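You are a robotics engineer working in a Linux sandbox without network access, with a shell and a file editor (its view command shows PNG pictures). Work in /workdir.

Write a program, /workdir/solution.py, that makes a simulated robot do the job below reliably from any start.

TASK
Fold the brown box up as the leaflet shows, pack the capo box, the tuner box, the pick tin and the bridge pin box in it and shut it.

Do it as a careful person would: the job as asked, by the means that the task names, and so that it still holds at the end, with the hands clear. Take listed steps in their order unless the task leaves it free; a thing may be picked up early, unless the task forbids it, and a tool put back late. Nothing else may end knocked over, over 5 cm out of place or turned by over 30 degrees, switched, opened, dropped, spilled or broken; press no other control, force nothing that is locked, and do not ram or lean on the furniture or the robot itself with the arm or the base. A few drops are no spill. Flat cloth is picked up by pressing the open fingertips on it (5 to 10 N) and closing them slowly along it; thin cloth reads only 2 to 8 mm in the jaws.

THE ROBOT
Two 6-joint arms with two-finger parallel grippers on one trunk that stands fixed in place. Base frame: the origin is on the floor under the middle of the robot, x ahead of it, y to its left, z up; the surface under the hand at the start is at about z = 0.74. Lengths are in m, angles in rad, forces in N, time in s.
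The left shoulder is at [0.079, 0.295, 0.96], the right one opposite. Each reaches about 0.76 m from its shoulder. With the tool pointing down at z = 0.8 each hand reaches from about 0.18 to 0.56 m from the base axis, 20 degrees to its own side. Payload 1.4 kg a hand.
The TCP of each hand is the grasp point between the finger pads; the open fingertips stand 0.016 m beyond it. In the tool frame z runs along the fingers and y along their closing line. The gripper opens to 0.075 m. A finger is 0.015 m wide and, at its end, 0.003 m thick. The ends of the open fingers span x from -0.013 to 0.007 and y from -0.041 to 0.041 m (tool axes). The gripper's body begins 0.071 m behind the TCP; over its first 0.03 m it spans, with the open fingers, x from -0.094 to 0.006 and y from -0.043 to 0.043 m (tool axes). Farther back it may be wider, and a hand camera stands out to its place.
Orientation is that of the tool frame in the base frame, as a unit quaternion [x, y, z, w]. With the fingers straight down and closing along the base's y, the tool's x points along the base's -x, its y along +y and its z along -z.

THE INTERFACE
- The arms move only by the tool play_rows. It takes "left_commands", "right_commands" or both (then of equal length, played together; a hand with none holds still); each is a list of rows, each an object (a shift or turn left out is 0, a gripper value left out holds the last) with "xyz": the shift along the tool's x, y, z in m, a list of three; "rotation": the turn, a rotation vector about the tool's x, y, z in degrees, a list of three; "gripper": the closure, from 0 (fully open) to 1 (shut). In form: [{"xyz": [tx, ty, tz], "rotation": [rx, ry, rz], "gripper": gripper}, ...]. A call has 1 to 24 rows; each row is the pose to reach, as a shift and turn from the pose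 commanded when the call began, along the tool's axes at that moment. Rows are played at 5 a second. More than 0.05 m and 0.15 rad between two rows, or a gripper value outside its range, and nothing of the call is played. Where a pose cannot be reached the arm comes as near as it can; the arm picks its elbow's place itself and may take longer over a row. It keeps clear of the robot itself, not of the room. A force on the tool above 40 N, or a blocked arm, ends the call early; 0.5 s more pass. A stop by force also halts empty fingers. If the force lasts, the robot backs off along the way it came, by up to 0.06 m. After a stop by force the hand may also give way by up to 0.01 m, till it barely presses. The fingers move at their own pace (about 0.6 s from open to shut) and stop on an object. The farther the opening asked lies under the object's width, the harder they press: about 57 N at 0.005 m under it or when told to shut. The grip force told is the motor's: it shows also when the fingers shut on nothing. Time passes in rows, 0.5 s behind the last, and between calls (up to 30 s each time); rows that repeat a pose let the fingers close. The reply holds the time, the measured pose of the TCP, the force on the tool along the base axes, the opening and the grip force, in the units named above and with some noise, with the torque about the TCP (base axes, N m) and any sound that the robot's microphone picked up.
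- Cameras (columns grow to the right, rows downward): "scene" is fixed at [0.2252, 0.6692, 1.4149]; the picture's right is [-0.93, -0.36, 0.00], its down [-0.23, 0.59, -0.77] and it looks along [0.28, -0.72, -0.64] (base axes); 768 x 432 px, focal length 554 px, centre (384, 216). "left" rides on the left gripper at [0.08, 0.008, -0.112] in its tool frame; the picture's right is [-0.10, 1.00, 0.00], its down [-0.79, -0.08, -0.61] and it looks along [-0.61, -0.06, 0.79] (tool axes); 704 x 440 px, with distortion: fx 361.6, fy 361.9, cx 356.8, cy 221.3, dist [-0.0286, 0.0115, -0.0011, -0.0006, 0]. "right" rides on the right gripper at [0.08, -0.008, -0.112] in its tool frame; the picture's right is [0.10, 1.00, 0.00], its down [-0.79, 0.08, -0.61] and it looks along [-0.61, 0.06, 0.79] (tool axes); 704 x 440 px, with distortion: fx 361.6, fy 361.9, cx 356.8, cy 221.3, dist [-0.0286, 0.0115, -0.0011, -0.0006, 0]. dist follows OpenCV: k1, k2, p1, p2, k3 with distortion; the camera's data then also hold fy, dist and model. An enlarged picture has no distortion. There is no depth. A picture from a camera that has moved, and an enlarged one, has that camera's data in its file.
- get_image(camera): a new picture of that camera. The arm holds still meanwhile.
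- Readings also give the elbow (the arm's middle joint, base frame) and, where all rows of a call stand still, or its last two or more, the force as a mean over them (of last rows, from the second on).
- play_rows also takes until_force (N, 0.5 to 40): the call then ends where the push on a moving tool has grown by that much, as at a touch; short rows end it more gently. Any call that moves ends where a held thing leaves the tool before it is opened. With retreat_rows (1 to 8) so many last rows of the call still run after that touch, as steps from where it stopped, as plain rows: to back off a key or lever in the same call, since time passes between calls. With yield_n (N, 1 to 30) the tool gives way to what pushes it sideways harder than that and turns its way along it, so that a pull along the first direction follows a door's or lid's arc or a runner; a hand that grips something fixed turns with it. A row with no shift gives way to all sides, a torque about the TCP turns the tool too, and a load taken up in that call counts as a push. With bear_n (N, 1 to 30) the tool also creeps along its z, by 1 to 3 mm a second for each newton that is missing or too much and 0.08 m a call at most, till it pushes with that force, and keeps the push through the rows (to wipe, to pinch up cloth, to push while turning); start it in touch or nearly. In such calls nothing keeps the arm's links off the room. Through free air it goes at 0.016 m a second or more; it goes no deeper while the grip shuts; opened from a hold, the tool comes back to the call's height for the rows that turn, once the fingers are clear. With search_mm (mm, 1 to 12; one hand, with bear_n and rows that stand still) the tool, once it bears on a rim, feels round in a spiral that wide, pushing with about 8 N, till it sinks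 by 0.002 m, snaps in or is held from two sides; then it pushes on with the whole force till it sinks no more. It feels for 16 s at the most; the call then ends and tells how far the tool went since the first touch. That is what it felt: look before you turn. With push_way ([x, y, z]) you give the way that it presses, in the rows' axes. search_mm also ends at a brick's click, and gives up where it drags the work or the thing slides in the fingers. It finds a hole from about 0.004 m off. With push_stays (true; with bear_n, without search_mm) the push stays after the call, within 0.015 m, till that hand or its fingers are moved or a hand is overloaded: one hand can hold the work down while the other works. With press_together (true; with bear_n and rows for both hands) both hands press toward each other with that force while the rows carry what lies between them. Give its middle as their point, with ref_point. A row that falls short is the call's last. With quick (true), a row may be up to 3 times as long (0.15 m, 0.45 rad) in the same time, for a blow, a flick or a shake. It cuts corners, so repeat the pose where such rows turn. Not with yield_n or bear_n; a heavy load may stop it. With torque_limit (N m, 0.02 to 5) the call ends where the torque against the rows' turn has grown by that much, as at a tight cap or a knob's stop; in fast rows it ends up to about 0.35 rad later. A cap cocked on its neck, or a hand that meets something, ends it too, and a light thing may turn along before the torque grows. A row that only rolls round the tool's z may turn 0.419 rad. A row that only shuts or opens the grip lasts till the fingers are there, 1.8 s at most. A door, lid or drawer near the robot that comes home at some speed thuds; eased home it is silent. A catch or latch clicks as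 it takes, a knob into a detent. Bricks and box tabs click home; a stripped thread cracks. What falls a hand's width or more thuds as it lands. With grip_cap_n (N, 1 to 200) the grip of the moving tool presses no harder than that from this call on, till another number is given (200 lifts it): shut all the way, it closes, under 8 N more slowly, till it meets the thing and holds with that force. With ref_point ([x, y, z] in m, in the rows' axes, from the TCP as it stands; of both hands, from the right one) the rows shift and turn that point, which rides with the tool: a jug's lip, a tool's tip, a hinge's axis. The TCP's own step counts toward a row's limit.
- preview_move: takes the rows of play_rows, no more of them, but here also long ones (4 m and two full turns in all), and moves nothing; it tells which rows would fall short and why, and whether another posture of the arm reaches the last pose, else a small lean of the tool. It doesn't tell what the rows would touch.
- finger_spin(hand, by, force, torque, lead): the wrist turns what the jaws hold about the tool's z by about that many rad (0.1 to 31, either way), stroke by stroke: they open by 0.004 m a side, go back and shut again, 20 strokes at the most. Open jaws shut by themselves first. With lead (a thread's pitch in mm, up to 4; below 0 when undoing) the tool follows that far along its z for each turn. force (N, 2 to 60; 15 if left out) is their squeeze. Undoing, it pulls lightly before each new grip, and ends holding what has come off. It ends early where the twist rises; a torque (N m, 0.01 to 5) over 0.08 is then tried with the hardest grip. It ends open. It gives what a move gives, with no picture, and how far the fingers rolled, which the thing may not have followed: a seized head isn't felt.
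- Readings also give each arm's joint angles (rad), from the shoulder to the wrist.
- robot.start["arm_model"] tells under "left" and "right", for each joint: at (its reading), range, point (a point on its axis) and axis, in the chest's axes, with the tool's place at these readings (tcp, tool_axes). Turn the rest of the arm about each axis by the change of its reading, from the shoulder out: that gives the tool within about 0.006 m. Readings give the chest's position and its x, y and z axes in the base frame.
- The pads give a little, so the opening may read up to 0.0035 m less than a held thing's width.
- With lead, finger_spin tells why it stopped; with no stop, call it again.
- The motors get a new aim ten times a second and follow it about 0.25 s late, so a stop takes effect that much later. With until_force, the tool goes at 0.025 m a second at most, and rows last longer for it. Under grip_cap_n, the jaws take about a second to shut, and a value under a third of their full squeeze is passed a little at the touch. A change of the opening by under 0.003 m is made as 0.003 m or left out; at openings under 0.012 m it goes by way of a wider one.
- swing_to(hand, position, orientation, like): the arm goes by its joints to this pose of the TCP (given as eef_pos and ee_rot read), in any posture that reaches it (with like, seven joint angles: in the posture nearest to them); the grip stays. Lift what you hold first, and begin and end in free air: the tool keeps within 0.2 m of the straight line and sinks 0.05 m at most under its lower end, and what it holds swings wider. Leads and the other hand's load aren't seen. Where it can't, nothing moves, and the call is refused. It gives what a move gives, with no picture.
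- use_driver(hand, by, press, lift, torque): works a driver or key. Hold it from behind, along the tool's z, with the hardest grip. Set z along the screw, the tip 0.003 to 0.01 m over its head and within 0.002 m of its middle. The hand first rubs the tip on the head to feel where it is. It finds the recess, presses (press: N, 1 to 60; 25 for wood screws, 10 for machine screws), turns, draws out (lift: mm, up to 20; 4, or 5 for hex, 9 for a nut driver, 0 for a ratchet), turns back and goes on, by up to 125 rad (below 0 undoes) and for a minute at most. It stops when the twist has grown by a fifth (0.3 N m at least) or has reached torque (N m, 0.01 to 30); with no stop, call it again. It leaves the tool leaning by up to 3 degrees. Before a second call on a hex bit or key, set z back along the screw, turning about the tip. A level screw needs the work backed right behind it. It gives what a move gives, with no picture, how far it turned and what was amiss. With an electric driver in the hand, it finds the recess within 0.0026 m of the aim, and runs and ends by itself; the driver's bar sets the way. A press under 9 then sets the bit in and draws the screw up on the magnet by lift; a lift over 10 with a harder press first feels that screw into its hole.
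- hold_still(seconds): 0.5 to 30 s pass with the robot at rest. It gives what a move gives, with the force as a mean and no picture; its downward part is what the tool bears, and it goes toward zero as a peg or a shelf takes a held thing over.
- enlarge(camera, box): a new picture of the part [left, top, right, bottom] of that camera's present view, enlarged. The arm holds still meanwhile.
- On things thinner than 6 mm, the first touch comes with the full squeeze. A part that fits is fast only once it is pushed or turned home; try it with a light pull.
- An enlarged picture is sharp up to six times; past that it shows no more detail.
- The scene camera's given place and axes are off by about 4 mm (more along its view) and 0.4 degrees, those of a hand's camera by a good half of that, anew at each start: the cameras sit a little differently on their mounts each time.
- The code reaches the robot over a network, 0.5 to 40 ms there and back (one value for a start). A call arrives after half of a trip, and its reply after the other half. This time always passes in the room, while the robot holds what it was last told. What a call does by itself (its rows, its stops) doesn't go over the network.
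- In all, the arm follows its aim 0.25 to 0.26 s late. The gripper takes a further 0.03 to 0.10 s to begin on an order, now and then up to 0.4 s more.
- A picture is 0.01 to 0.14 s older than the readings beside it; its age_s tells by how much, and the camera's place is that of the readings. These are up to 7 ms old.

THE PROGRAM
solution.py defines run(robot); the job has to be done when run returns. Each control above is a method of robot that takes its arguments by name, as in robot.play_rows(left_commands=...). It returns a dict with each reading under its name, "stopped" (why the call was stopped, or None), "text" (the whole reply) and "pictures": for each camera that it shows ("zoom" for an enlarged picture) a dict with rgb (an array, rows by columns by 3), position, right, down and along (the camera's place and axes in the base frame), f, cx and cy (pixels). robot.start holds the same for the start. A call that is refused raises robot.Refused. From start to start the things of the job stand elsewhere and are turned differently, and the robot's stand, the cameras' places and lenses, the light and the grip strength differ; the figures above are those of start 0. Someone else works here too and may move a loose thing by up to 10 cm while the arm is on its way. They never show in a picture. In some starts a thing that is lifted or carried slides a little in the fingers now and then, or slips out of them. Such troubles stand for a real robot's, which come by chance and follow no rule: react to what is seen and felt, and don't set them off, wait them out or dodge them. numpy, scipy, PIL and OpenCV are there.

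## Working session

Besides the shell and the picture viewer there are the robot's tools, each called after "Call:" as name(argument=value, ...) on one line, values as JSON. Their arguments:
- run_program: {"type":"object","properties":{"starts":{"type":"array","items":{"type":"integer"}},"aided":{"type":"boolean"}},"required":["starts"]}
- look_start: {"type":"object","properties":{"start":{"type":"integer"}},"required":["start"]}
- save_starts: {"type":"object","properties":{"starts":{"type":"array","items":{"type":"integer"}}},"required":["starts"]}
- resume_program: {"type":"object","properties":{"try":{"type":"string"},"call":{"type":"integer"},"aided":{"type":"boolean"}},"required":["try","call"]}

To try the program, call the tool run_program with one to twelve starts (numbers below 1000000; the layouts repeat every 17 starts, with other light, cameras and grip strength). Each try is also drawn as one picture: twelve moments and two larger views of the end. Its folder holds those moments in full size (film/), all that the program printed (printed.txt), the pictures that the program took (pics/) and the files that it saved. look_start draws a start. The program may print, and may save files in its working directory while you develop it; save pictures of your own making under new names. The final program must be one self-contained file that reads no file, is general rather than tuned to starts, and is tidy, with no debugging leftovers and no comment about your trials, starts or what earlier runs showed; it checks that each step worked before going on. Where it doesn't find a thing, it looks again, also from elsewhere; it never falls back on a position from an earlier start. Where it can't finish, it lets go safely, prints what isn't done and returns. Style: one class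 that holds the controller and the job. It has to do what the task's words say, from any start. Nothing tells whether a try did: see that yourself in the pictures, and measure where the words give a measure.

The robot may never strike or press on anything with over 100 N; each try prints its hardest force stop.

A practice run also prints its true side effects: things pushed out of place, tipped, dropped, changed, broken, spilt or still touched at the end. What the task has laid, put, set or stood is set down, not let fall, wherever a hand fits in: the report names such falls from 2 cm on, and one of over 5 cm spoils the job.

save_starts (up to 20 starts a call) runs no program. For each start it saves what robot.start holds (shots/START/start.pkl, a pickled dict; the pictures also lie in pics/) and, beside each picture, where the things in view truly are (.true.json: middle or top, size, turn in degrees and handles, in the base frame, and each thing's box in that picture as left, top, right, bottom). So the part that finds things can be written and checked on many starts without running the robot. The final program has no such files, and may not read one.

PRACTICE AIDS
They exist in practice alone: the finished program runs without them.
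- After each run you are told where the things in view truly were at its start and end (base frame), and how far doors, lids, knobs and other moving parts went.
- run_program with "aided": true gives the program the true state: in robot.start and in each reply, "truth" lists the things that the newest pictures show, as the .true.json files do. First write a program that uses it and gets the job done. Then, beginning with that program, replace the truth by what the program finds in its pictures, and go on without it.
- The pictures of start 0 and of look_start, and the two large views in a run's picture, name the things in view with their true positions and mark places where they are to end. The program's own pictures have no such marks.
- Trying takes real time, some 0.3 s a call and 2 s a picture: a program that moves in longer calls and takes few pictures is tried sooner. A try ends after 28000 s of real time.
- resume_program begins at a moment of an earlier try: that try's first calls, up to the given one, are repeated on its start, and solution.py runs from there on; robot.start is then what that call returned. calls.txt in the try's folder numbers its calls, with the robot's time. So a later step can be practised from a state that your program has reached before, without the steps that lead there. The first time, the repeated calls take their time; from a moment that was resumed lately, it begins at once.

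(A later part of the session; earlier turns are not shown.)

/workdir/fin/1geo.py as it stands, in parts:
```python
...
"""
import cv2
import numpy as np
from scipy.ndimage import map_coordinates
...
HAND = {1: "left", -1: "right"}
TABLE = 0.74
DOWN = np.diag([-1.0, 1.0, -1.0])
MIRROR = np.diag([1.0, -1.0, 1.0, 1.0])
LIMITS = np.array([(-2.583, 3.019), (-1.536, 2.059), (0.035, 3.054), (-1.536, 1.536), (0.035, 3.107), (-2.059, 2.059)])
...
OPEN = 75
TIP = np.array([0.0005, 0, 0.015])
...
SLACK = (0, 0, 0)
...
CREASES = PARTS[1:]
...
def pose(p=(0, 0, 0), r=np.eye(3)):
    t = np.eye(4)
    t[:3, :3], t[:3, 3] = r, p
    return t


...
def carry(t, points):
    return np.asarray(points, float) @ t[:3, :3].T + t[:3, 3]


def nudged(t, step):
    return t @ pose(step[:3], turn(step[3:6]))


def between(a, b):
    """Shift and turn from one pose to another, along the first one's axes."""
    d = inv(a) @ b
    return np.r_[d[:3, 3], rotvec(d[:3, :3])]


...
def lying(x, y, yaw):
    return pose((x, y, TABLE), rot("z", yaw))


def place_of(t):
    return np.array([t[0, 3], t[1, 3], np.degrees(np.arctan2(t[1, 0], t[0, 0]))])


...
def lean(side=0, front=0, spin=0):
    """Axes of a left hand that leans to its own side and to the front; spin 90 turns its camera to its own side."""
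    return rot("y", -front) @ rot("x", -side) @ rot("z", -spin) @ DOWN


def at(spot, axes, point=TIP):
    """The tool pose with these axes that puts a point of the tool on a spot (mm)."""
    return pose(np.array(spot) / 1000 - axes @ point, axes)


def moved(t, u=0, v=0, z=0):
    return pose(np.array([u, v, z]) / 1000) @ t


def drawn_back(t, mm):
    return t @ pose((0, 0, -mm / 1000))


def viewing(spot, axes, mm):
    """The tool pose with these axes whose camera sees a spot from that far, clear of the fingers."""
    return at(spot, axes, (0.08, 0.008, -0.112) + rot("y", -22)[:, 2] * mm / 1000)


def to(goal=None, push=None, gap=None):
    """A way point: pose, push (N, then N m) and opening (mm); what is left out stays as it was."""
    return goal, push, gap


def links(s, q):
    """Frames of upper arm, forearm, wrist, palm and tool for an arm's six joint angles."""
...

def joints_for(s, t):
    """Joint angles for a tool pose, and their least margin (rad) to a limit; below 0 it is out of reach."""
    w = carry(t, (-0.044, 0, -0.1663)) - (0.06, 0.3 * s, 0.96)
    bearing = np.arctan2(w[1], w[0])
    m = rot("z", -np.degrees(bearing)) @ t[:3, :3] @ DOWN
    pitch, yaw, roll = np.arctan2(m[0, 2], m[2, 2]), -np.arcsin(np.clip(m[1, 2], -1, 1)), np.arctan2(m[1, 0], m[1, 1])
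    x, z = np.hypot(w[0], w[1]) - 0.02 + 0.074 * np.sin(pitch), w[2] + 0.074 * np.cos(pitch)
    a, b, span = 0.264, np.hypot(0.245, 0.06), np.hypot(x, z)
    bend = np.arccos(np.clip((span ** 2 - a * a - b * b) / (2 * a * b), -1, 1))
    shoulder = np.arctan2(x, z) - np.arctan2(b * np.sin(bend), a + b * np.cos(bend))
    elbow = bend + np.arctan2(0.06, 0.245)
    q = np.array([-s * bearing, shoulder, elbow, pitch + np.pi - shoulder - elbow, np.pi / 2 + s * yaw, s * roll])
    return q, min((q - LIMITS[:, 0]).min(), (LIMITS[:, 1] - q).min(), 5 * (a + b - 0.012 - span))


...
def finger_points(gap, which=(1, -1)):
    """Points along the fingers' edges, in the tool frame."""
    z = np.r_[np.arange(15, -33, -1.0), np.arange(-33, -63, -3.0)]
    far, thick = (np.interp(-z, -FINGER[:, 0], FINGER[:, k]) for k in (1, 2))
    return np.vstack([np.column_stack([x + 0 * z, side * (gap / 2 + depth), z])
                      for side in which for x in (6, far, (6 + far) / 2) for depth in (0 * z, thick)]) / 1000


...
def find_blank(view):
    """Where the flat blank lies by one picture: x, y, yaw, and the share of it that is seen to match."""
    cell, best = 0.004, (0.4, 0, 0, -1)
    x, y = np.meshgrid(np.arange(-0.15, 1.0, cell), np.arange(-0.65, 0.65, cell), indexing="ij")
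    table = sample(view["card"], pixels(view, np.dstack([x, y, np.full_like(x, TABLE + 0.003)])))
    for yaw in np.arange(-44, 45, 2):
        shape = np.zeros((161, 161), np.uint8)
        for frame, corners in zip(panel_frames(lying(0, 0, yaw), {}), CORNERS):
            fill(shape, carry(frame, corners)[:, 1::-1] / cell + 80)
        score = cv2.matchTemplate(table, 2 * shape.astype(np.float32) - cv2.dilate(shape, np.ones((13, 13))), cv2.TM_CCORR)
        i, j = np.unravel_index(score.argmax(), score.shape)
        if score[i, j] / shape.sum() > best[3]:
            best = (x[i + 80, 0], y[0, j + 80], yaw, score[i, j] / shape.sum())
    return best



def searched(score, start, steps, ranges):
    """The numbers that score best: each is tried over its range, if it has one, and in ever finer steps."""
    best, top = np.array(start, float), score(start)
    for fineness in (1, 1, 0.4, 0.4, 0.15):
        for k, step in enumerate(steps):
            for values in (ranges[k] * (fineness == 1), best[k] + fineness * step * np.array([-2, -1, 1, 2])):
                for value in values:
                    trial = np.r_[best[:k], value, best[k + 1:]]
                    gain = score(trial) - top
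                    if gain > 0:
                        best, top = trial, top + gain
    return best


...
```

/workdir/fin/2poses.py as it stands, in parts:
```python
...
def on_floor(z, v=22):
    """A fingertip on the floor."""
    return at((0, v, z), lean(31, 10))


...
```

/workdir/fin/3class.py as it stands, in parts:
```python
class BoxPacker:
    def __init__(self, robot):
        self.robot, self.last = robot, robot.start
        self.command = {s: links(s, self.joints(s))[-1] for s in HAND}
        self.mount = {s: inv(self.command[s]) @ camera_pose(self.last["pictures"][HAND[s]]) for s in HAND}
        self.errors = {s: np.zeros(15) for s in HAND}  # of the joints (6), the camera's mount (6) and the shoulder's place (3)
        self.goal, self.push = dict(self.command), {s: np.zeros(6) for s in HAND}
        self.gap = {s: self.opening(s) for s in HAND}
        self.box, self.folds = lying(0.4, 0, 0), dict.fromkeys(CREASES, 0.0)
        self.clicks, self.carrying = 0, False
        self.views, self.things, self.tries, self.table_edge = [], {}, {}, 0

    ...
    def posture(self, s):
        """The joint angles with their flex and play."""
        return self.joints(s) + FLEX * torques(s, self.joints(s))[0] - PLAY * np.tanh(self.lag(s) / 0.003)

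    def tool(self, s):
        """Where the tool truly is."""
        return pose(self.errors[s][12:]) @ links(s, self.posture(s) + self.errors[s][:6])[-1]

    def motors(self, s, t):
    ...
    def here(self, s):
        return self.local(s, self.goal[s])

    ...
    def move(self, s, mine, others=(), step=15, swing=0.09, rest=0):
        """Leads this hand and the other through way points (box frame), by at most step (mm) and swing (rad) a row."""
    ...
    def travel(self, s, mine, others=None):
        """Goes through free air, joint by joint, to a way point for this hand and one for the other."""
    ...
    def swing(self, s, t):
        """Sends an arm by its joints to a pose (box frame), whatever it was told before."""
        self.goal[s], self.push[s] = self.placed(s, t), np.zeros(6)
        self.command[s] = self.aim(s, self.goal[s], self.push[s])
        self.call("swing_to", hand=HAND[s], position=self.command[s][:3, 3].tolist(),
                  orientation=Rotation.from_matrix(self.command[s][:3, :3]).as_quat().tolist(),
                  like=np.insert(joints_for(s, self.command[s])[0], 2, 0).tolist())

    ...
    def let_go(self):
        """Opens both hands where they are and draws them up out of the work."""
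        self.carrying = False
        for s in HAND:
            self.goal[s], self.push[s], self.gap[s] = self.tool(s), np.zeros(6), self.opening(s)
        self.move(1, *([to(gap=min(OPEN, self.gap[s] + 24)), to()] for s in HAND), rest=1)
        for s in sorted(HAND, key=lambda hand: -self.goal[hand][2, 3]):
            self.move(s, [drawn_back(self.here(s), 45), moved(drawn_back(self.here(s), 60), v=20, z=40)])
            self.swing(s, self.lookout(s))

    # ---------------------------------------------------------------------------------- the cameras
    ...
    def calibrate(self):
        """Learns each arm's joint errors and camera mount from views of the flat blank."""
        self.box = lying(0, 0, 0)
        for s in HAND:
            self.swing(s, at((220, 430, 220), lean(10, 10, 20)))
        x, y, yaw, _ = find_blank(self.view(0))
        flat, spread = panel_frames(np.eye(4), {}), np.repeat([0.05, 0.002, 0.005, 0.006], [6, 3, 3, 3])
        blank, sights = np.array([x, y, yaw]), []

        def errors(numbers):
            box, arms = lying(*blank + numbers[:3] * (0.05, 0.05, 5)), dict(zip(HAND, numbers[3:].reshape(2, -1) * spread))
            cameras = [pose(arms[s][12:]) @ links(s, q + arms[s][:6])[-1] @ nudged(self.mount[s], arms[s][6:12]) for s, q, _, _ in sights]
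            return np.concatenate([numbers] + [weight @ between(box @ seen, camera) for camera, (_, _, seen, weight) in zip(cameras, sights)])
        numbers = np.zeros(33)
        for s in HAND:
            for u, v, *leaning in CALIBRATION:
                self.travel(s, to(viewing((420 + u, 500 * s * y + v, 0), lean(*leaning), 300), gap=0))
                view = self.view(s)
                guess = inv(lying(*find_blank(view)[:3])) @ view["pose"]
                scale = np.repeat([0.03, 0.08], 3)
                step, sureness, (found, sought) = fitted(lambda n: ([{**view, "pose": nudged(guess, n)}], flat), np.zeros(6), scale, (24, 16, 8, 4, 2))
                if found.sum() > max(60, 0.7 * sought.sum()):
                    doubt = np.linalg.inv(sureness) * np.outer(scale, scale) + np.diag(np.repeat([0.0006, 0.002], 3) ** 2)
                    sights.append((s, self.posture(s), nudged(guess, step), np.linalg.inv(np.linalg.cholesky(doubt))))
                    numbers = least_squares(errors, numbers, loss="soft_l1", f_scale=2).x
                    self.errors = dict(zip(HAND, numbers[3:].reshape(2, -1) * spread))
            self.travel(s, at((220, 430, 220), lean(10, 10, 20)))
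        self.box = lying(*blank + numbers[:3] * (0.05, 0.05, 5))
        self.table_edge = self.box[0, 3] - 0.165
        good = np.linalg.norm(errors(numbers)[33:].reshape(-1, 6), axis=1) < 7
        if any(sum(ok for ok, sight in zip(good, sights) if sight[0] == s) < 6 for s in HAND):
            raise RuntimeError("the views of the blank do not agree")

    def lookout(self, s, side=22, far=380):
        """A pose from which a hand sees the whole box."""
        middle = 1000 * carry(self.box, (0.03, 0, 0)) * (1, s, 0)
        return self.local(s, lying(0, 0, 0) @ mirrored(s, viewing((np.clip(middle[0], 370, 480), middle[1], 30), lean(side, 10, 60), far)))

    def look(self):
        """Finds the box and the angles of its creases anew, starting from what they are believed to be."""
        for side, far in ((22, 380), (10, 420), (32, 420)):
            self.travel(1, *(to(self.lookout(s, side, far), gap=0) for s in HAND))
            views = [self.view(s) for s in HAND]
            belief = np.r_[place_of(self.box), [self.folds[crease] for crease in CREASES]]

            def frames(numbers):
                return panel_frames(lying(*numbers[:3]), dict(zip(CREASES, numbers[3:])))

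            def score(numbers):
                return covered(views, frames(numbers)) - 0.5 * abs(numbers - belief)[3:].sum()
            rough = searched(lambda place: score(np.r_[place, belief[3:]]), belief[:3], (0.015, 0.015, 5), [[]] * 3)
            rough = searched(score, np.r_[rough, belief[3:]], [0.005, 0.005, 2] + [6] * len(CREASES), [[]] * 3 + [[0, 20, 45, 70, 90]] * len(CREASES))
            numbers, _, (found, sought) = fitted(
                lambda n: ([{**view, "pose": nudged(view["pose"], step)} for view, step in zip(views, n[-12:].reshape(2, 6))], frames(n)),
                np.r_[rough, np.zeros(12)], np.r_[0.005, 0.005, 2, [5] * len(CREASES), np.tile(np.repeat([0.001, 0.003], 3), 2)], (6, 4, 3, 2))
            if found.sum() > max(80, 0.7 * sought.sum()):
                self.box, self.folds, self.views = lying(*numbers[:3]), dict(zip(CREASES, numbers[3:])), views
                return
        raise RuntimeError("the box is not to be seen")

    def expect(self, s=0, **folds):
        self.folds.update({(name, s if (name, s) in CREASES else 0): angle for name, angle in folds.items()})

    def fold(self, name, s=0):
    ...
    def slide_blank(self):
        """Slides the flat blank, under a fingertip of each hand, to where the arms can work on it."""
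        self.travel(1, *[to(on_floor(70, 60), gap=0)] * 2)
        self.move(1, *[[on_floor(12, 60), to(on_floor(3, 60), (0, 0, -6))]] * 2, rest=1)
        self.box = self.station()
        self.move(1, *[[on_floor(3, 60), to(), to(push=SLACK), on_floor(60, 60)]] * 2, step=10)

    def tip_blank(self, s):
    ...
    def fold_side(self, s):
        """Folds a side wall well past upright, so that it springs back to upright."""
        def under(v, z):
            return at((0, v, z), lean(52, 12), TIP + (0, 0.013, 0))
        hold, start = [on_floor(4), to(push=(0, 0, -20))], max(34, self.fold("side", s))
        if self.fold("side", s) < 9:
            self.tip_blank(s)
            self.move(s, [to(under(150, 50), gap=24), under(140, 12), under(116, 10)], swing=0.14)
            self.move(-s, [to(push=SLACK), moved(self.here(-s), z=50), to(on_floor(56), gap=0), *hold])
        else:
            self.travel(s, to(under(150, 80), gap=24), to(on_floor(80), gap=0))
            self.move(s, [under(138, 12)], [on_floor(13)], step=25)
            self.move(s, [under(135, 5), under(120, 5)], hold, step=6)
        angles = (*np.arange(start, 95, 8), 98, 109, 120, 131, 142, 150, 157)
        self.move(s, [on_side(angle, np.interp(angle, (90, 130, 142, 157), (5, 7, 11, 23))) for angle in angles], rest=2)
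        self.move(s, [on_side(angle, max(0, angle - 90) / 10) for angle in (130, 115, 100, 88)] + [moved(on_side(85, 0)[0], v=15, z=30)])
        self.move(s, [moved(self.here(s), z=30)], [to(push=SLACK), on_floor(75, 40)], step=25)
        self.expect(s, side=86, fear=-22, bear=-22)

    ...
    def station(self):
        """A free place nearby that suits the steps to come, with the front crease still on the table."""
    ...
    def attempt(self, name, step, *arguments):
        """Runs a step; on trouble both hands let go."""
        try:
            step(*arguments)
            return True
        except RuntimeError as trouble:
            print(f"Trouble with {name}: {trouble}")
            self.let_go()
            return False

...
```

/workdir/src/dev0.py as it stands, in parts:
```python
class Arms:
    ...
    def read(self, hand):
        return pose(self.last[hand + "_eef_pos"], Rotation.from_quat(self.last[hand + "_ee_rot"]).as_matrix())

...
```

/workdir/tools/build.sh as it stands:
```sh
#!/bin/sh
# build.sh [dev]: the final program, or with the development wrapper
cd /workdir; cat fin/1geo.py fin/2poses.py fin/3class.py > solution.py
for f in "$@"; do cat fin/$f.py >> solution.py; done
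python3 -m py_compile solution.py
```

View /workdir/tmp/m.png

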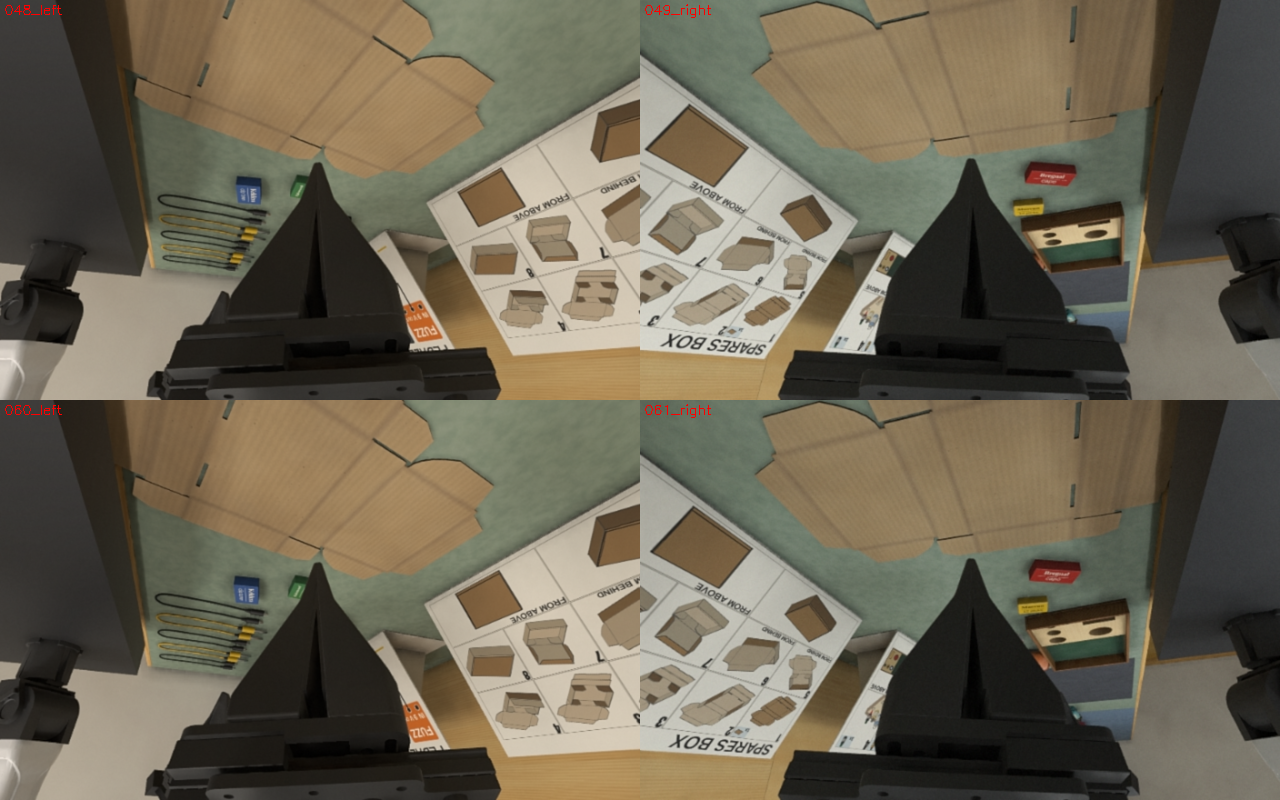

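```bash
cd /workdir; python3 - <<'E'
import re
p='fin/3class.py'; t=open(p).read()
def sub(a,b):
    global t
    assert t.count(a)==1,(t.count(a),a)
    t=t.replace(a,b)
sub('''        self.box, self.folds = lying(0.4, 0, 0), dict.fromkeys(CREASES, 0.0)
''','''        self.box, self.folds, self.worked = lying(0.4, 0, 0), dict.fromkeys(CREASES, 0.0), set()
''')
sub('''        self.move(1, *([to(gap=min(OPEN, self.gap[s] + 24)), to()] for s in HAND), rest=1)
        for s in sorted(HAND, key=lambda hand: -self.goal[hand][2, 3]):
            self.move(s, [drawn_back(self.here(s), 45), moved(drawn_back(self.here(s), 60), v=20, z=40)])
            self.swing(s, self.lookout(s))
''','''        with suppress(RuntimeError):
            self.move(1, *([to(gap=min(OPEN, self.gap[s] + 24)), to()] for s in HAND), rest=1)
        for s in sorted(HAND, key=lambda hand: -self.goal[hand][2, 3]):
            with suppress(RuntimeError):
                self.move(s, [drawn_back(self.here(s), 45), moved(drawn_back(self.here(s), 60), v=20, z=40)])
            self.swing(s, self.lookout(s))
''')
sub('''        """Learns each arm's joint errors and camera mount from views of the flat blank."""''',
    '''        """Learns each arm's joint errors and camera mount from views of the flat blank and from touches on it."""''')
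sub('''        blank, sights = np.array([x, y, yaw]), []

        def errors(numbers):
            box, arms = lying(*blank + numbers[:3] * (0.05, 0.05, 5)), dict(zip(HAND, numbers[3:].reshape(2, -1) * spread))
            cameras = [pose(arms[s][12:]) @ links(s, q + arms[s][:6])[-1] @ nudged(self.mount[s], arms[s][6:12]) for s, q, _, _ in sights]
            return np.concatenate([numbers] + [weight @ between(box @ seen, camera) for camera, (_, _, seen, weight) in zip(cameras, sights)])
        numbers = np.zeros(33)
''','''        blank, sights, touches, numbers = np.array([x, y, yaw]), [], [], np.zeros(33)

        def meaning(numbers):
            return lying(*blank + numbers[:3] * (0.05, 0.05, 5)), dict(zip(HAND, numbers[3:].reshape(2, -1) * spread))

        def errors(numbers):
            box, arms = meaning(numbers)
            return np.concatenate([weight @ between(box @ seen, corrected(s, q, arms[s]) @ nudged(self.mount[s], arms[s][6:12]))
                                   for s, q, seen, weight in sights]
                                  + [[(carry(corrected(s, q, arms[s]), finger_points(0))[:, 2].min() - TOUCH) / 0.0006 for s, q in touches], numbers])
''')
sub('''                    self.errors = dict(zip(HAND, numbers[3:].reshape(2, -1) * spread))
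            self.travel(s, at((220, 430, 220), lean(10, 10, 20)))
        self.box = lying(*blank + numbers[:3] * (0.05, 0.05, 5))
        self.table_edge = self.box[0, 3] - 0.165
        good = np.linalg.norm(errors(numbers)[33:].reshape(-1, 6), axis=1) < 7
        if any(sum(ok for ok, sight in zip(good, sights) if sight[0] == s) < 6 for s in HAND):
            raise RuntimeError("the views of the blank do not agree")
''','''                    self.errors = meaning(numbers)[1]
            self.travel(s, at((220, 430, 220), lean(10, 10, 20)))
        good = np.linalg.norm(errors(numbers)[:-33].reshape(-1, 6), axis=1) < 7
        if any(sum(ok for ok, sight in zip(good, sights) if sight[0] == s) < 6 for s in HAND):
            raise RuntimeError("the views of the blank do not agree")
        self.box = meaning(numbers)[0]
        self.table_edge = self.box[0, 3] - 0.165
        for axes in (lean(45, 12), lean(20, 5, 90)):
            spot = at((400 - 1000 * self.box[0, 3], 60, 0), axes)
            self.travel(1, *[to(moved(spot, z=50), gap=0)] * 2)
            self.move(1, *[[moved(spot, z=15), to(spot, (0, 0, -3))]] * 2, step=10, rest=2)
            touches += [(s, self.posture(s)) for s in HAND]
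            self.move(1, *[[to(moved(spot, z=15), SLACK), moved(spot, z=50)]] * 2, step=20)
        self.box, self.errors = meaning(least_squares(errors, numbers, loss="soft_l1", f_scale=2).x)
''')
sub('''        return pose(self.errors[s][12:]) @ links(s, self.posture(s) + self.errors[s][:6])[-1]
''','''        return corrected(s, self.posture(s), self.errors[s])
''')
sub('''viewing((np.clip(middle[0], 370, 480), middle[1], 30), lean(side, 10, 60), far)''','''viewing((np.clip(middle[0], 370, 480), middle[1] + 20, 15), lean(side, 10, 60), far)''')
sub('''            rough = searched(score, np.r_[rough, belief[3:]], [0.005, 0.005, 2] + [6] * len(CREASES), [[]] * 3 + [[0, 20, 45, 70, 90]] * len(CREASES))
''','''            rough = searched(score, np.r_[rough, belief[3:]], np.r_[0.005, 0.005, 2, 6 * loose], [[]] * 3 + [[0, 20, 45, 70, 90] * k for k in loose])
''')
sub('''            belief = np.r_[place_of(self.box), [self.folds[crease] for crease in CREASES]]
''','''            belief = np.r_[place_of(self.box), [self.folds[crease] for crease in CREASES]]
            loose = np.array([int(crease in self.worked or far > 380) for crease in CREASES])
''')
sub('''np.r_[0.005, 0.005, 2, [5] * len(CREASES), np.tile''','''np.r_[0.005, 0.005, 2, 2 + 3 * loose, np.tile''')
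sub('''                self.box, self.folds, self.views = lying(*numbers[:3]), dict(zip(CREASES, numbers[3:])), views
''','''                self.box, self.folds, self.views, self.worked = lying(*numbers[:3]), dict(zip(CREASES, numbers[3:])), views, set()
''')
sub('''        self.folds.update({(name, s if (name, s) in CREASES else 0): angle for name, angle in folds.items()})
''','''        """Notes the angles at which creases should now stand."""
        folds = {(name, s if (name, s) in CREASES else 0): angle for name, angle in folds.items()}
        self.folds, self.worked = {**self.folds, **folds}, self.worked | set(folds)
''')
sub('''        self.travel(1, *[to(on_floor(70, 60), gap=0)] * 2)
        self.move(1, *[[on_floor(12, 60), to(on_floor(3, 60), (0, 0, -6))]] * 2, rest=1)
        self.box = self.station()
        self.move(1, *[[on_floor(3, 60), to(), to(push=SLACK), on_floor(60, 60)]] * 2, step=10)
''','''        goal = self.station()
        spot = moved(on_floor(4, 60), u=410 - 500 * (self.box + goal)[0, 3])
        self.travel(1, *[to(moved(spot, z=60), gap=0)] * 2)
        self.move(1, *[[moved(spot, z=10), to(spot, (0, 0, -4))]] * 2, rest=1)
        self.box = goal
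        ways = {s: carry(spot, TIP) - carry(self.here(s), TIP) for s in HAND}
        self.move(1, *([to(spot, 3 * ways[s] / (np.linalg.norm(ways[s]) + 0.002) + (0, 0, -4))] for s in HAND), step=10, rest=2)
        self.move(1, *[[to(moved(spot, z=6), SLACK), moved(spot, z=50)]] * 2)
''')
sub('''            self.move(s, [under(135, 5), under(120, 5)], hold, step=6)
''','''            self.move(s, [to(under(140, 3), (0, 0, -1.5)), to(under(120, 3), (0, -1.5, -1.5))], hold, step=6)
''')
sub('''            print(f"Trouble with {name}: {trouble}")
''','''            print(f"Trouble with {name}: {trouble}")
            self.worked = set(CREASES)
''')
open(p,'w').write(t)
p='fin/1geo.py'; t=open(p).read()
sub('''import cv2
''','''from contextlib import suppress

import cv2
''')
sub('''TABLE = 0.74
''','''TABLE = 0.74
TOUCH = TABLE + 0.0016  # where a fingertip seems to be that presses lightly on the blank
''')
sub('''def joints_for(s, t):''','''def corrected(s, q, errors):
    """The tool's pose for joint angles, given the errors of the joints and of the shoulder's place."""
    return pose(errors[12:]) @ links(s, q + errors[:6])[-1]


def joints_for(s, t):''')
sub('''    return best



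def searched''','''    return best


def searched''')
sub('''best[k] + fineness * step * np.array([-2, -1, 1, 2])):''','''best[k] + fineness * step * np.array([-2, -1, 1, 2] if step else [])):''')
open(p,'w').write(t)
E
cat > fin/opts.py <<'E'
STOP, STOP_AT, TRACE, SNAP, WATCH, PATCH = ("the lid",), 1, ("placing",), False, (), ""
E
sh tools/build.sh 9dev
```

```text
(no output)
```

Call:
run_program(starts=[0,8,1], aided=true)

```text
start 0: the program ran to its end; ended at 462 s after 252 calls; force stops 0; side effects: none; picture: runs/066_start0/film.png
truly, at the start (base frame, m): brown box middle [0.412, 0.05, 0.741], turned -84.0 degrees; capo box middle [0.492, 0.26, 0.749], turned -39.0 degrees; brown box inside top [0.414, 0.05, 0.743], turned -84.0 degrees; tuner box middle [0.325, -0.184, 0.749], turned -121.0 degrees; pick tin middle [0.646, 0.278, 0.748], turned -124.0 degrees; bridge pin box middle [0.654, -0.116, 0.748], turned 15.0 degrees; brown box left front ear middle [0.306, 0.148, 0.741], turned to -0.0 degrees (shut 90.0, open 0.0); brown box left side middle [0.4, 0.159, 0.741], turned to 0.0 degrees (shut 90.0, open 0.0); brown box left back ear middle [0.491, 0.169, 0.741], turned to 0.0 degrees (shut 90.0, open 0.0); brown box front wall middle [0.321, 0.04, 0.741], turned to -0.0 degrees (shut 90.0, open 0.0); patch lead middle [0.353, -0.4, 0.743]; power lead middle [0.353, -0.488, 0.743]; brown box wall top middle [0.295, 0.037, 0.741], turned to -0.0 degrees (shut 90.0, open 0.0); brown box inner wall middle [0.27, 0.034, 0.741], turned to 0.0 degrees (shut 90.0, open 0.0); power lead middle [0.353, -0.312, 0.743]; brown box back wall middle [0.503, 0.06, 0.741], turned to -0.0 degrees (shut 90.0, open 0.0)
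truly, at the end (base frame, m): brown box middle [0.302, -0.001, 0.741], turned -76.0 degrees; capo box middle [0.492, 0.26, 0.749], turned -39.0 degrees; brown box inside top [0.303, -0.001, 0.743], turned -76.0 degrees; tuner box middle [0.325, -0.184, 0.749], turned -121.0 degrees; pick tin middle [0.646, 0.278, 0.748], turned -124.0 degrees; bridge pin box middle [0.654, -0.116, 0.748], turned 15.0 degrees; brown box right side middle [0.324, -0.089, 0.764], turned to 80.0 degrees (shut 90.0, open 0.0); brown box right back ear middle [0.385, -0.048, 0.768], turned to 82.8 degrees (shut 90.0, open 0.0); brown box left lid wing middle [0.45, 0.138, 0.77], turned to 0.6 degrees (shut 90.0, open 0.0); brown box right lid wing middle [0.498, -0.054, 0.77], turned to 1.2 degrees (shut 90.0, open 0.0); power plug middle [0.46, -0.291, 0.746], turned -90.0 degrees; power lead middle [0.353, -0.312, 0.743]; brown box right front ear middle [0.248, -0.079, 0.769], turned to 79.7 degrees (shut 90.0, open 0.0); power plug middle [0.46, -0.333, 0.746], turned -90.0 degrees; brown box left back ear middle [0.35, 0.084, 0.772], turned to 85.9 degrees (shut 90.0, open 0.0); fret brush middle [0.542, 0.417, 0.76], turned -6.0 degrees
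truly, parts that move: brown box left front ear turns from 90 (shut) to 0 (open) degrees: -0 at the start, -58.5 to 164.2 on the way, 83.5 at the end; brown box left side turns from 90 (shut) to 0 (open) degrees: 0 at the start, 0 to 155.7 on the way, 68.7 at the end; brown box left back ear turns from 90 (shut) to 0 (open) degrees: 0 at the start, -58.4 to 168.9 on the way, 85.9 at the end; brown box front wall turns from 90 (shut) to 0 (open) degrees: -0 at the start, -3.5 to 98.8 on the way, 52.3 at the end; brown box wall top turns from 90 (shut) to 0 (open) degrees: -0 at the start, -1.2 to 14.2 on the way, 1.4 at the end; brown box inner wall turns from 90 (shut) to 0 (open) degrees: 0 at the start, -1.5 to 130.2 on the way, 75.5 at the end; brown box back wall turns from 90 (shut) to 0 (open) degrees: -0 at the start, -0.5 to 45.6 on the way, 15.2 at the end; brown box right side turns from 90 (shut) to 0 (open) degrees: 0 at the start, 0 to 144.4 on the way, 80 at the end
6. 60. 53.] err [ 2. -0. -1.] gap 0.0 | r tip [ 4. 57. 54.] err [ 0. -3. -0.] gap 0.0
look[50] t=88 cpu 0.6 box 407 51 6.8 off -5 4 1 
== the left side (1,)
look[71] t=138 cpu 0.8 box 407 50 7.1 off -5 4 1 Lside=88 Rside=10 Lfear=-34 Lbear=-34
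== the right side (-1,)
   >> call 80 t=156.1 stopped: stopped in row 10 (right hand): the held thing left the tool; the commanded pose is now the measured one
look[82] t=165 cpu 0.7 box 407 49 7.2 off -5 3 1 Lside=88 Rside=84(80) Lfear=-35 Rfear=-8 Lbear=-34 Rbear=-7
== the right ears (-1,)
look[95] t=196 cpu 0.6 box 407 49 7.1 off -5 3 1 Lside=88 Rside=84(80) Lfear=-35 Rfear=77 Lbear=-35 Rbear=85
== the left ears (1,)
look[108] t=227 cpu 0.7 box 407 49 7.3 off -5 3 1 Lside=91(87) Rside=85(80) Lfear=85 Rfear=78 Lbear=85 Rbear=84
== creasing the ends (1,)
look[123] t=264 cpu 0.9 box 406 46 7.4 off -4 3 0 front=20 inner=62 back=13 lid=4 Lside=91(87) Rside=85(79) Lfear=85 Rfear=77 Lbear=85 Rbear=84
== the front wall (-1,)
Trouble with the front wall: the front wall is not in the right hand
look[146] t=299 cpu 3.2 box 427 46 13.4 off -0 4 0 front=48(51) top=6(1) inner=59 back=7(15) lid=10 tuck=-4 Lside=90(86) Rside=81 Lfear=45(84) Rfear=55(80) Lbear=85 Rbear=97(83) Rwing=5
== the right ears (-1,)
look[159] t=322 cpu 0.8 box 428 45 15.6 off -3 3 1 front=51 top=7(1) inner=58 back=7 lid=7 tuck=-3 Lside=81(71) Rside=85(80) Lfear=48(84) Rfear=77(80) Lbear=85 Rbear=97(83) Rwing=4
== the left ears (1,)
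look[169] t=343 cpu 0.7 box 431 48 12.4 off -5 4 0 front=53 top=8(1) inner=55(60) back=9 lid=6 Lside=90(86) Rside=81(74) Lfear=85 Rfear=75 Lbear=85 Rbear=97(83)
== the front wall (-1,)
Trouble with the front wall: the front wall is not in the right hand
look[192] t=376 cpu 1.9 box 444 44 17.8 off -4 4 1 front=51(54) top=20(1) inner=45(60) back=10 lid=4 Lside=90(86) Rside=86(80) Lfear=85 Rfear=78 Lbear=85 Rbear=85 Rwing=4
== the front wall (-1,)
look[229] t=434 cpu 0.7 box 452 43 18.3 off -4 5 0 front=50(54) top=62(2) inner=20(76) back=10 lid=4 Lside=91(86) Rside=89(80) Lfear=85 Rfear=82 Lbear=85 Rbear=82
== creasing the ends (1,)
Trouble with creasing the ends: the inner wall is not in the right hand
Gave up: the box is not to be seen. Not done: creasing the ends, the front wall, the tabs, the lid, the left wing, the right wing, the tuck, packing the capo box, packing the tuner box, packing the pick tin, packing the bridge pin box, shutting the lid
end c252 t=462 box 302 -1 z741 yaw 14 tilt 0 Rside=80 Rbear=83 Rfear=80 Lbear=86

start 8: the program ran to its end; ended at 384 s after 211 calls; force stops 4, the hardest at 40 N; side effects: none; picture: runs/066_start8/film.png
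truly, at the start (base frame, m): brown box middle [0.301, 0.048, 0.741], turned -100.0 degrees; capo box middle [0.296, 0.251, 0.749], turned 150.0 degrees; brown box inside top [0.302, 0.048, 0.743], turned -100.0 degrees; tuner box middle [0.324, -0.208, 0.749], turned -77.0 degrees; pick tin middle [0.354, 0.349, 0.748], turned 167.0 degrees; bridge pin box middle [0.409, -0.165, 0.748], turned 94.0 degrees; brown box right side middle [0.281, -0.059, 0.741], turned to 0.0 degrees (shut 90.0, open 0.0); brown box right front ear middle [0.189, -0.042, 0.741], turned to -0.0 degrees (shut 90.0, open 0.0); brown box right back ear middle [0.371, -0.075, 0.741], turned to 0.0 degrees (shut 90.0, open 0.0); brown box front wall middle [0.211, 0.065, 0.741], turned to -0.0 degrees (shut 90.0, open 0.0); brown box wall top middle [0.185, 0.069, 0.741], turned to -0.0 degrees (shut 90.0, open 0.0); brown box back wall middle [0.391, 0.032, 0.741], turned to -0.0 degrees (shut 90.0, open 0.0); brown box left side middle [0.32, 0.156, 0.741], turned to 0.0 degrees (shut 90.0, open 0.0); brown box inner wall middle [0.16, 0.074, 0.741], turned to -0.0 degrees (shut 90.0, open 0.0); brown box left back ear middle [0.41, 0.139, 0.741], turned to 0.0 degrees (shut 90.0, open 0.0); brown box right lid wing middle [0.461, -0.081, 0.741], turned to 0.0 degrees (shut 90.0, open 0.0)
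truly, at the end (base frame, m): brown box middle [0.361, 0.04, 0.741], turned -98.0 degrees; capo box middle [0.296, 0.251, 0.749], turned 150.0 degrees; brown box inside top [0.363, 0.04, 0.743], turned -98.0 degrees; tuner box middle [0.324, -0.208, 0.749], turned -77.0 degrees; pick tin middle [0.354, 0.349, 0.748], turned 167.0 degrees; bridge pin box middle [0.409, -0.165, 0.748], turned 94.0 degrees; brown box right side middle [0.349, -0.046, 0.764], turned to 87.1 degrees (shut 90.0, open 0.0); brown box left front ear middle [0.3, 0.11, 0.766], turned to 80.5 degrees (shut 90.0, open 0.0); brown box left side middle [0.374, 0.128, 0.764], turned to 85.1 degrees (shut 90.0, open 0.0); brown box right front ear middle [0.285, -0.008, 0.765], turned to 84.1 degrees (shut 90.0, open 0.0); brown box right back ear middle [0.419, -0.031, 0.765], turned to 85.1 degrees (shut 90.0, open 0.0); brown box left back ear middle [0.439, 0.093, 0.766], turned to 82.9 degrees (shut 90.0, open 0.0); brown box front wall middle [0.27, 0.054, 0.742], turned to 0.0 degrees (shut 90.0, open 0.0); brown box wall top middle [0.245, 0.058, 0.742], turned to 0.2 degrees (shut 90.0, open 0.0); brown box inner wall middle [0.22, 0.061, 0.742], turned to 0.0 degrees (shut 90.0, open 0.0); power plug middle [0.36, -0.291, 0.746], turned -90.0 degrees
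truly, parts that move: brown box right side turns from 90 (shut) to 0 (open) degrees: 0 at the start, 0 to 160 on the way, 87.1 at the end; brown box right front ear turns from 90 (shut) to 0 (open) degrees: -0 at the start, -74.5 to 164.5 on the way, 84.1 at the end; brown box right back ear turns from 90 (shut) to 0 (open) degrees: 0 at the start, -74.5 to 167.1 on the way, 85.1 at the end; brown box front wall turns from 90 (shut) to 0 (open) degrees: -0 at the start, -0 to 3 on the way, 0 at the end; brown box wall top turns from 90 (shut) to 0 (open) degrees: -0 at the start, -0 to 0.2 on the way, 0.2 at the end; brown box back wall turns from 90 (shut) to 0 (open) degrees: -0 at the start, -0 to 5 on the way, 0 at the end; brown box left side turns from 90 (shut) to 0 (open) degrees: 0 at the start, 0 to 151.6 on the way, 85.1 at the end; brown box inner wall turns from 90 (shut) to 0 (open) degrees: -0 at the start, -0 to -0 on the way, 0 at the end
36.9 right hand out of reach, approached as far as the arm can: row 11 (row 11: the arm would meet the robot's body; short by 0.019 m and 0.14 rad)
Trouble with creasing the ends: a pose was out of reach
   >> call 178 t=338.8 right hand out of reach, approached as far as the arm can: row 1 (row 1: the arm would meet the robot's body; short by 0.017 m and 0.017 rad)
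look[181] t=345 cpu 1.5 box 357 46 -7.7 off -4 6 0 top=6(0) Lside=91(85) Rside=92(87) Lfear=82 Rfear=86 Lbear=82 Rbear=85
== creasing the ends (1,)
   >> call 185 t=349.5 right hand out of reach, approached as far as the arm can: row 11 (row 11: the arm would meet the robot's body; short by 0.021 m and 0.157 rad)
Trouble with creasing the ends: a pose was out of reach
   >> call 187 t=351.6 right hand out of reach, approached as far as the arm can: row 1 (row 1: the arm would meet the robot's body; short by 0.017 m and 0.017 rad)
look[190] t=358 cpu 1.7 box 357 46 -7.7 off -4 6 0 front=-3(0) top=6(0) Lside=91(85) Rside=92(87) Lfear=82 Rfear=86 Lbear=82 Rbear=85
== creasing the ends (1,)
   >> call 194 t=362.7 right hand out of reach, approached as far as the arm can: row 11 (row 11: the arm would meet the robot's body; short by 0.02 m and 0.157 rad)
Trouble with creasing the ends: a pose was out of reach
   >> call 196 t=364.5 right hand out of reach, approached as far as the arm can: row 1 (row 1: the arm would meet the robot's body; short by 0.018 m and 0.017 rad)
look[199] t=371 cpu 1.6 box 357 46 -7.8 off -4 6 0 top=6(0) Lside=91(85) Rside=92(87) Lfear=82 Rfear=86 Lbear=82 Rbear=85
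== creasing the ends (1,)
   >> call 203 t=375.3 right hand out of reach, approached as far as the arm can: row 11 (row 11: the arm would meet the robot's body; short by 0.02 m and 0.14 rad)
Trouble with creasing the ends: a pose was out of reach
   >> call 205 t=377.1 right hand out of reach, approached as far as the arm can: row 1 (row 1: the arm would meet the robot's body; short by 0.017 m and 0.017 rad)
look[208] t=384 cpu 1.5 box 357 46 -7.7 off -4 6 0 front=-3(0) top=12(0) inner=-8(0) Lside=91(85) Rside=92(87) Lfear=82 Rfear=86 Lbear=83 Rbear=85
Gave up: creasing the ends failed again and again. Not done: creasing the ends, the front wall, the tabs, the lid, the left wing, the right wing, the tuck, packing the capo box, packing the tuner box, packing the pick tin, packing the bridge pin box, shutting the lid
end c211 t=384 box 361 40 z741 yaw -8 tilt 0 Rside=87 Lfear=80 Lside=85 Rfear=84 Rbear=85 Lbear=83

start 1: the program ran to its end; ended at 256 s after 131 calls; force stops 0; side effects: spares box inner is still touched; picture: runs/066_start1/film.png
truly, at the start (base frame, m): brown box middle [0.463, 0.014, 0.741], turned -99.0 degrees; capo box middle [0.412, 0.232, 0.749], turned -27.0 degrees; brown box inside top [0.465, 0.014, 0.743], turned -99.0 degrees; tuner box middle [0.37, -0.255, 0.749], turned 92.0 degrees; pick tin middle [0.611, 0.182, 0.748], turned -154.0 degrees; bridge pin box middle [0.57, -0.189, 0.748], turned -2.0 degrees; brown box left front ear middle [0.386, 0.136, 0.741], turned to -0.0 degrees (shut 90.0, open 0.0); brown box inner wall middle [0.321, 0.035, 0.741], turned to 0.0 degrees (shut 90.0, open 0.0); brown box wall top middle [0.347, 0.031, 0.741], turned to -0.0 degrees (shut 90.0, open 0.0);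 brown box front wall middle [0.372, 0.028, 0.741], turned to -0.0 degrees (shut 90.0, open 0.0); brown box left side middle [0.479, 0.122, 0.741], turned to 0.0 degrees (shut 90.0, open 0.0); patch lead middle [0.353, -0.45, 0.743]; power lead middle [0.353, -0.538, 0.743]; power lead middle [0.353, -0.362, 0.743]; brown box right front ear middle [0.353, -0.08, 0.741], turned to -0.0 degrees (shut 90.0, open 0.0); patch plug middle [0.47, -0.471, 0.747], turned -90.0 degrees
truly, at the end (base frame, m): brown box middle [0.305, 0.031, 0.807], turned -94.0 degrees; capo box middle [0.412, 0.232, 0.749], turned -27.0 degrees; brown box inside top [0.307, 0.03, 0.808], turned -94.0 degrees; tuner box middle [0.37, -0.255, 0.749], turned 92.0 degrees; pick tin middle [0.611, 0.182, 0.748], turned -154.0 degrees; bridge pin box middle [0.57, -0.189, 0.748], turned -2.0 degrees; brown box left side middle [0.318, 0.12, 0.826], turned to 82.5 degrees (shut 90.0, open 0.0); brown box left back ear middle [0.382, 0.09, 0.81], turned to 84.5 degrees (shut 90.0, open 0.0); brown box right front ear middle [0.243, -0.024, 0.852], turned to 83.1 degrees (shut 90.0, open 0.0); brown box left front ear middle [0.251, 0.097, 0.851], turned to 82.2 degrees (shut 90.0, open 0.0); brown box inner wall middle [0.17, 0.041, 0.853], turned to 0.9 degrees (shut 90.0, open 0.0); brown box wall top middle [0.194, 0.039, 0.844], turned to 1.4 degrees (shut 90.0, open 0.0); brown box left lid wing middle [0.486, 0.116, 0.76], turned to 0.0 degrees (shut 90.0, open 0.0); brown box back wall middle [0.393, 0.024, 0.781], turned to 2.9 degrees (shut 90.0, open 0.0); brown box front wall middle [0.218, 0.037, 0.835], turned to 2.4 degrees (shut 90.0, open 0.0); brown box right side middle [0.306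, -0.057, 0.831], turned to 86.5 degrees (shut 90.0, open 0.0)
truly, parts that move: brown box left front ear turns from 90 (shut) to 0 (open) degrees: -0 at the start, -76.1 to 160.7 on the way, 82.2 at the end; brown box inner wall turns from 90 (shut) to 0 (open) degrees: 0 at the start, 0 to 0.9 on the way, 0.9 at the end; brown box wall top turns from 90 (shut) to 0 (open) degrees: -0 at the start, -0 to 1.4 on the way, 1.4 at the end; brown box front wall turns from 90 (shut) to 0 (open) degrees: -0 at the start, -0 to 3 on the way, 2.4 at the end; brown box left side turns from 90 (shut) to 0 (open) degrees: 0 at the start, 0 to 160.3 on the way, 82.5 at the end; brown box right front ear turns from 90 (shut) to 0 (open) degrees: -0 at the start, -58.1 to 162.6 on the way, 83.1 at the end; brown box right side turns from 90 (shut) to 0 (open) degrees: 0 at the start, 0 to 155.7 on the way, 86.5 at the end; brown box back wall turns from 90 (shut) to 0 (open) degrees: -0 at the start, -0.1 to 4.8 on the way, 2.9 at the end
 17 z742 yaw -4 tilt 0 
         l tip [-31.  63.  53.] err [ 4.  3. -1.] gap 0.0 | r tip [-30.  61.  52.] err [ 5.  1. -2.] gap 0.0
look[50] t=88 cpu 0.6 box 449 12 -4.3 off -1 -5 -0 
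== placing the blank ()
  travel:721 c54 t=92 box 450 17 z742 yaw -4 tilt 0 
         l tip [-30.  63.  64.] err [-2.  3.  0.] gap 0.0 | r tip [-27.  63.  65.] err [1. 3. 1.] gap 0.0
  slide_blank:877 c55 t=94 box 450 17 z741 yaw -4 tilt 0 
         l tip [-35.  63.   3.] err [-7.  3. -1.] gap 0.0 | r tip [-32.  66.   2.] err [-4.  6. -2.] gap 0.0
  slide_blank:880 c56 t=95 box 448 17 z741 yaw -4 tilt 0 
         l tip [-28.  62.   3.] err [ 0.  2. -1.] gap 0.0 | r tip [-26.  64.   4.] err [ 3.  4. -0.] gap 0.0
  slide_blank:881 c57 t=97 box 448 17 z742 yaw -4 tilt 0 
         l tip [-25.  61.  52.] err [ 3.  1. -2.] gap 0.0 | r tip [-23.  62.  53.] err [ 5.  2. -1.] gap 0.0
look[57] t=99 cpu 0.6 box 445 12 -4.2 off -3 -5 -0 
== the left side (1,)
look[78] t=149 cpu 0.8 box 445 10 -3.9 off -2 -6 0 Lside=87 Rside=10 Lfear=-38 Lbear=-37
== the right side (-1,)
look[88] t=174 cpu 0.7 box 445 11 -3.9 off -2 -5 0 Lside=87 Rside=89 Lfear=-38 Rfear=-35 Lbear=-37 Rbear=-36
== the left ears (1,)
look[101] t=204 cpu 0.6 box 445 11 -3.9 off -2 -5 0 Lside=92(88) Rside=89(86) Lfear=85 Rfear=-34 Lbear=85 Rbear=-36
== the right ears (-1,)
look[114] t=236 cpu 0.7 box 445 11 -3.8 off -2 -5 0 Lside=93(88) Rside=92(87) Lfear=84 Rfear=85 Lbear=85 Rbear=85
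== creasing the ends (1,)
   >> call 122 t=245.1 right hand out of reach, approached as far as the arm can: row 1 (row 1: the arm would meet the robot's body; short by 0.021 m and 0.0 rad)
Trouble with creasing the ends: a pose was out of reach
   >> call 124 t=246.9 right hand out of reach, approached as far as the arm can: row 1 (row 1: the arm would meet the robot's body; short by 0.012 m and 0.017 rad)
   >> call 125 t=248.0 stopped: stopped (right hand): the arm was blocked; the commanded pose is now the measured one
   >> call 131 t=255.6 right hand out of reach, approached as far as the arm can: row 1 (row 1: the arm would meet the robot's body; short by 0.015 m and 0.035 rad)
Gave up: a pose was out of reach. Not done: creasing the ends, the front wall, the tabs, the lid, the left wing, the right wing, the tuck, packing the capo box, packing the tuner box, packing the pick tin, packing the bridge pin box, shutting the lid
end c131 t=256 box 305 31 z807 yaw -4 tilt 17 Lside=82 Lbear=84 Rfear=83 Lfear=82 back=3 front=2 Rside=86 Rbear=84
```

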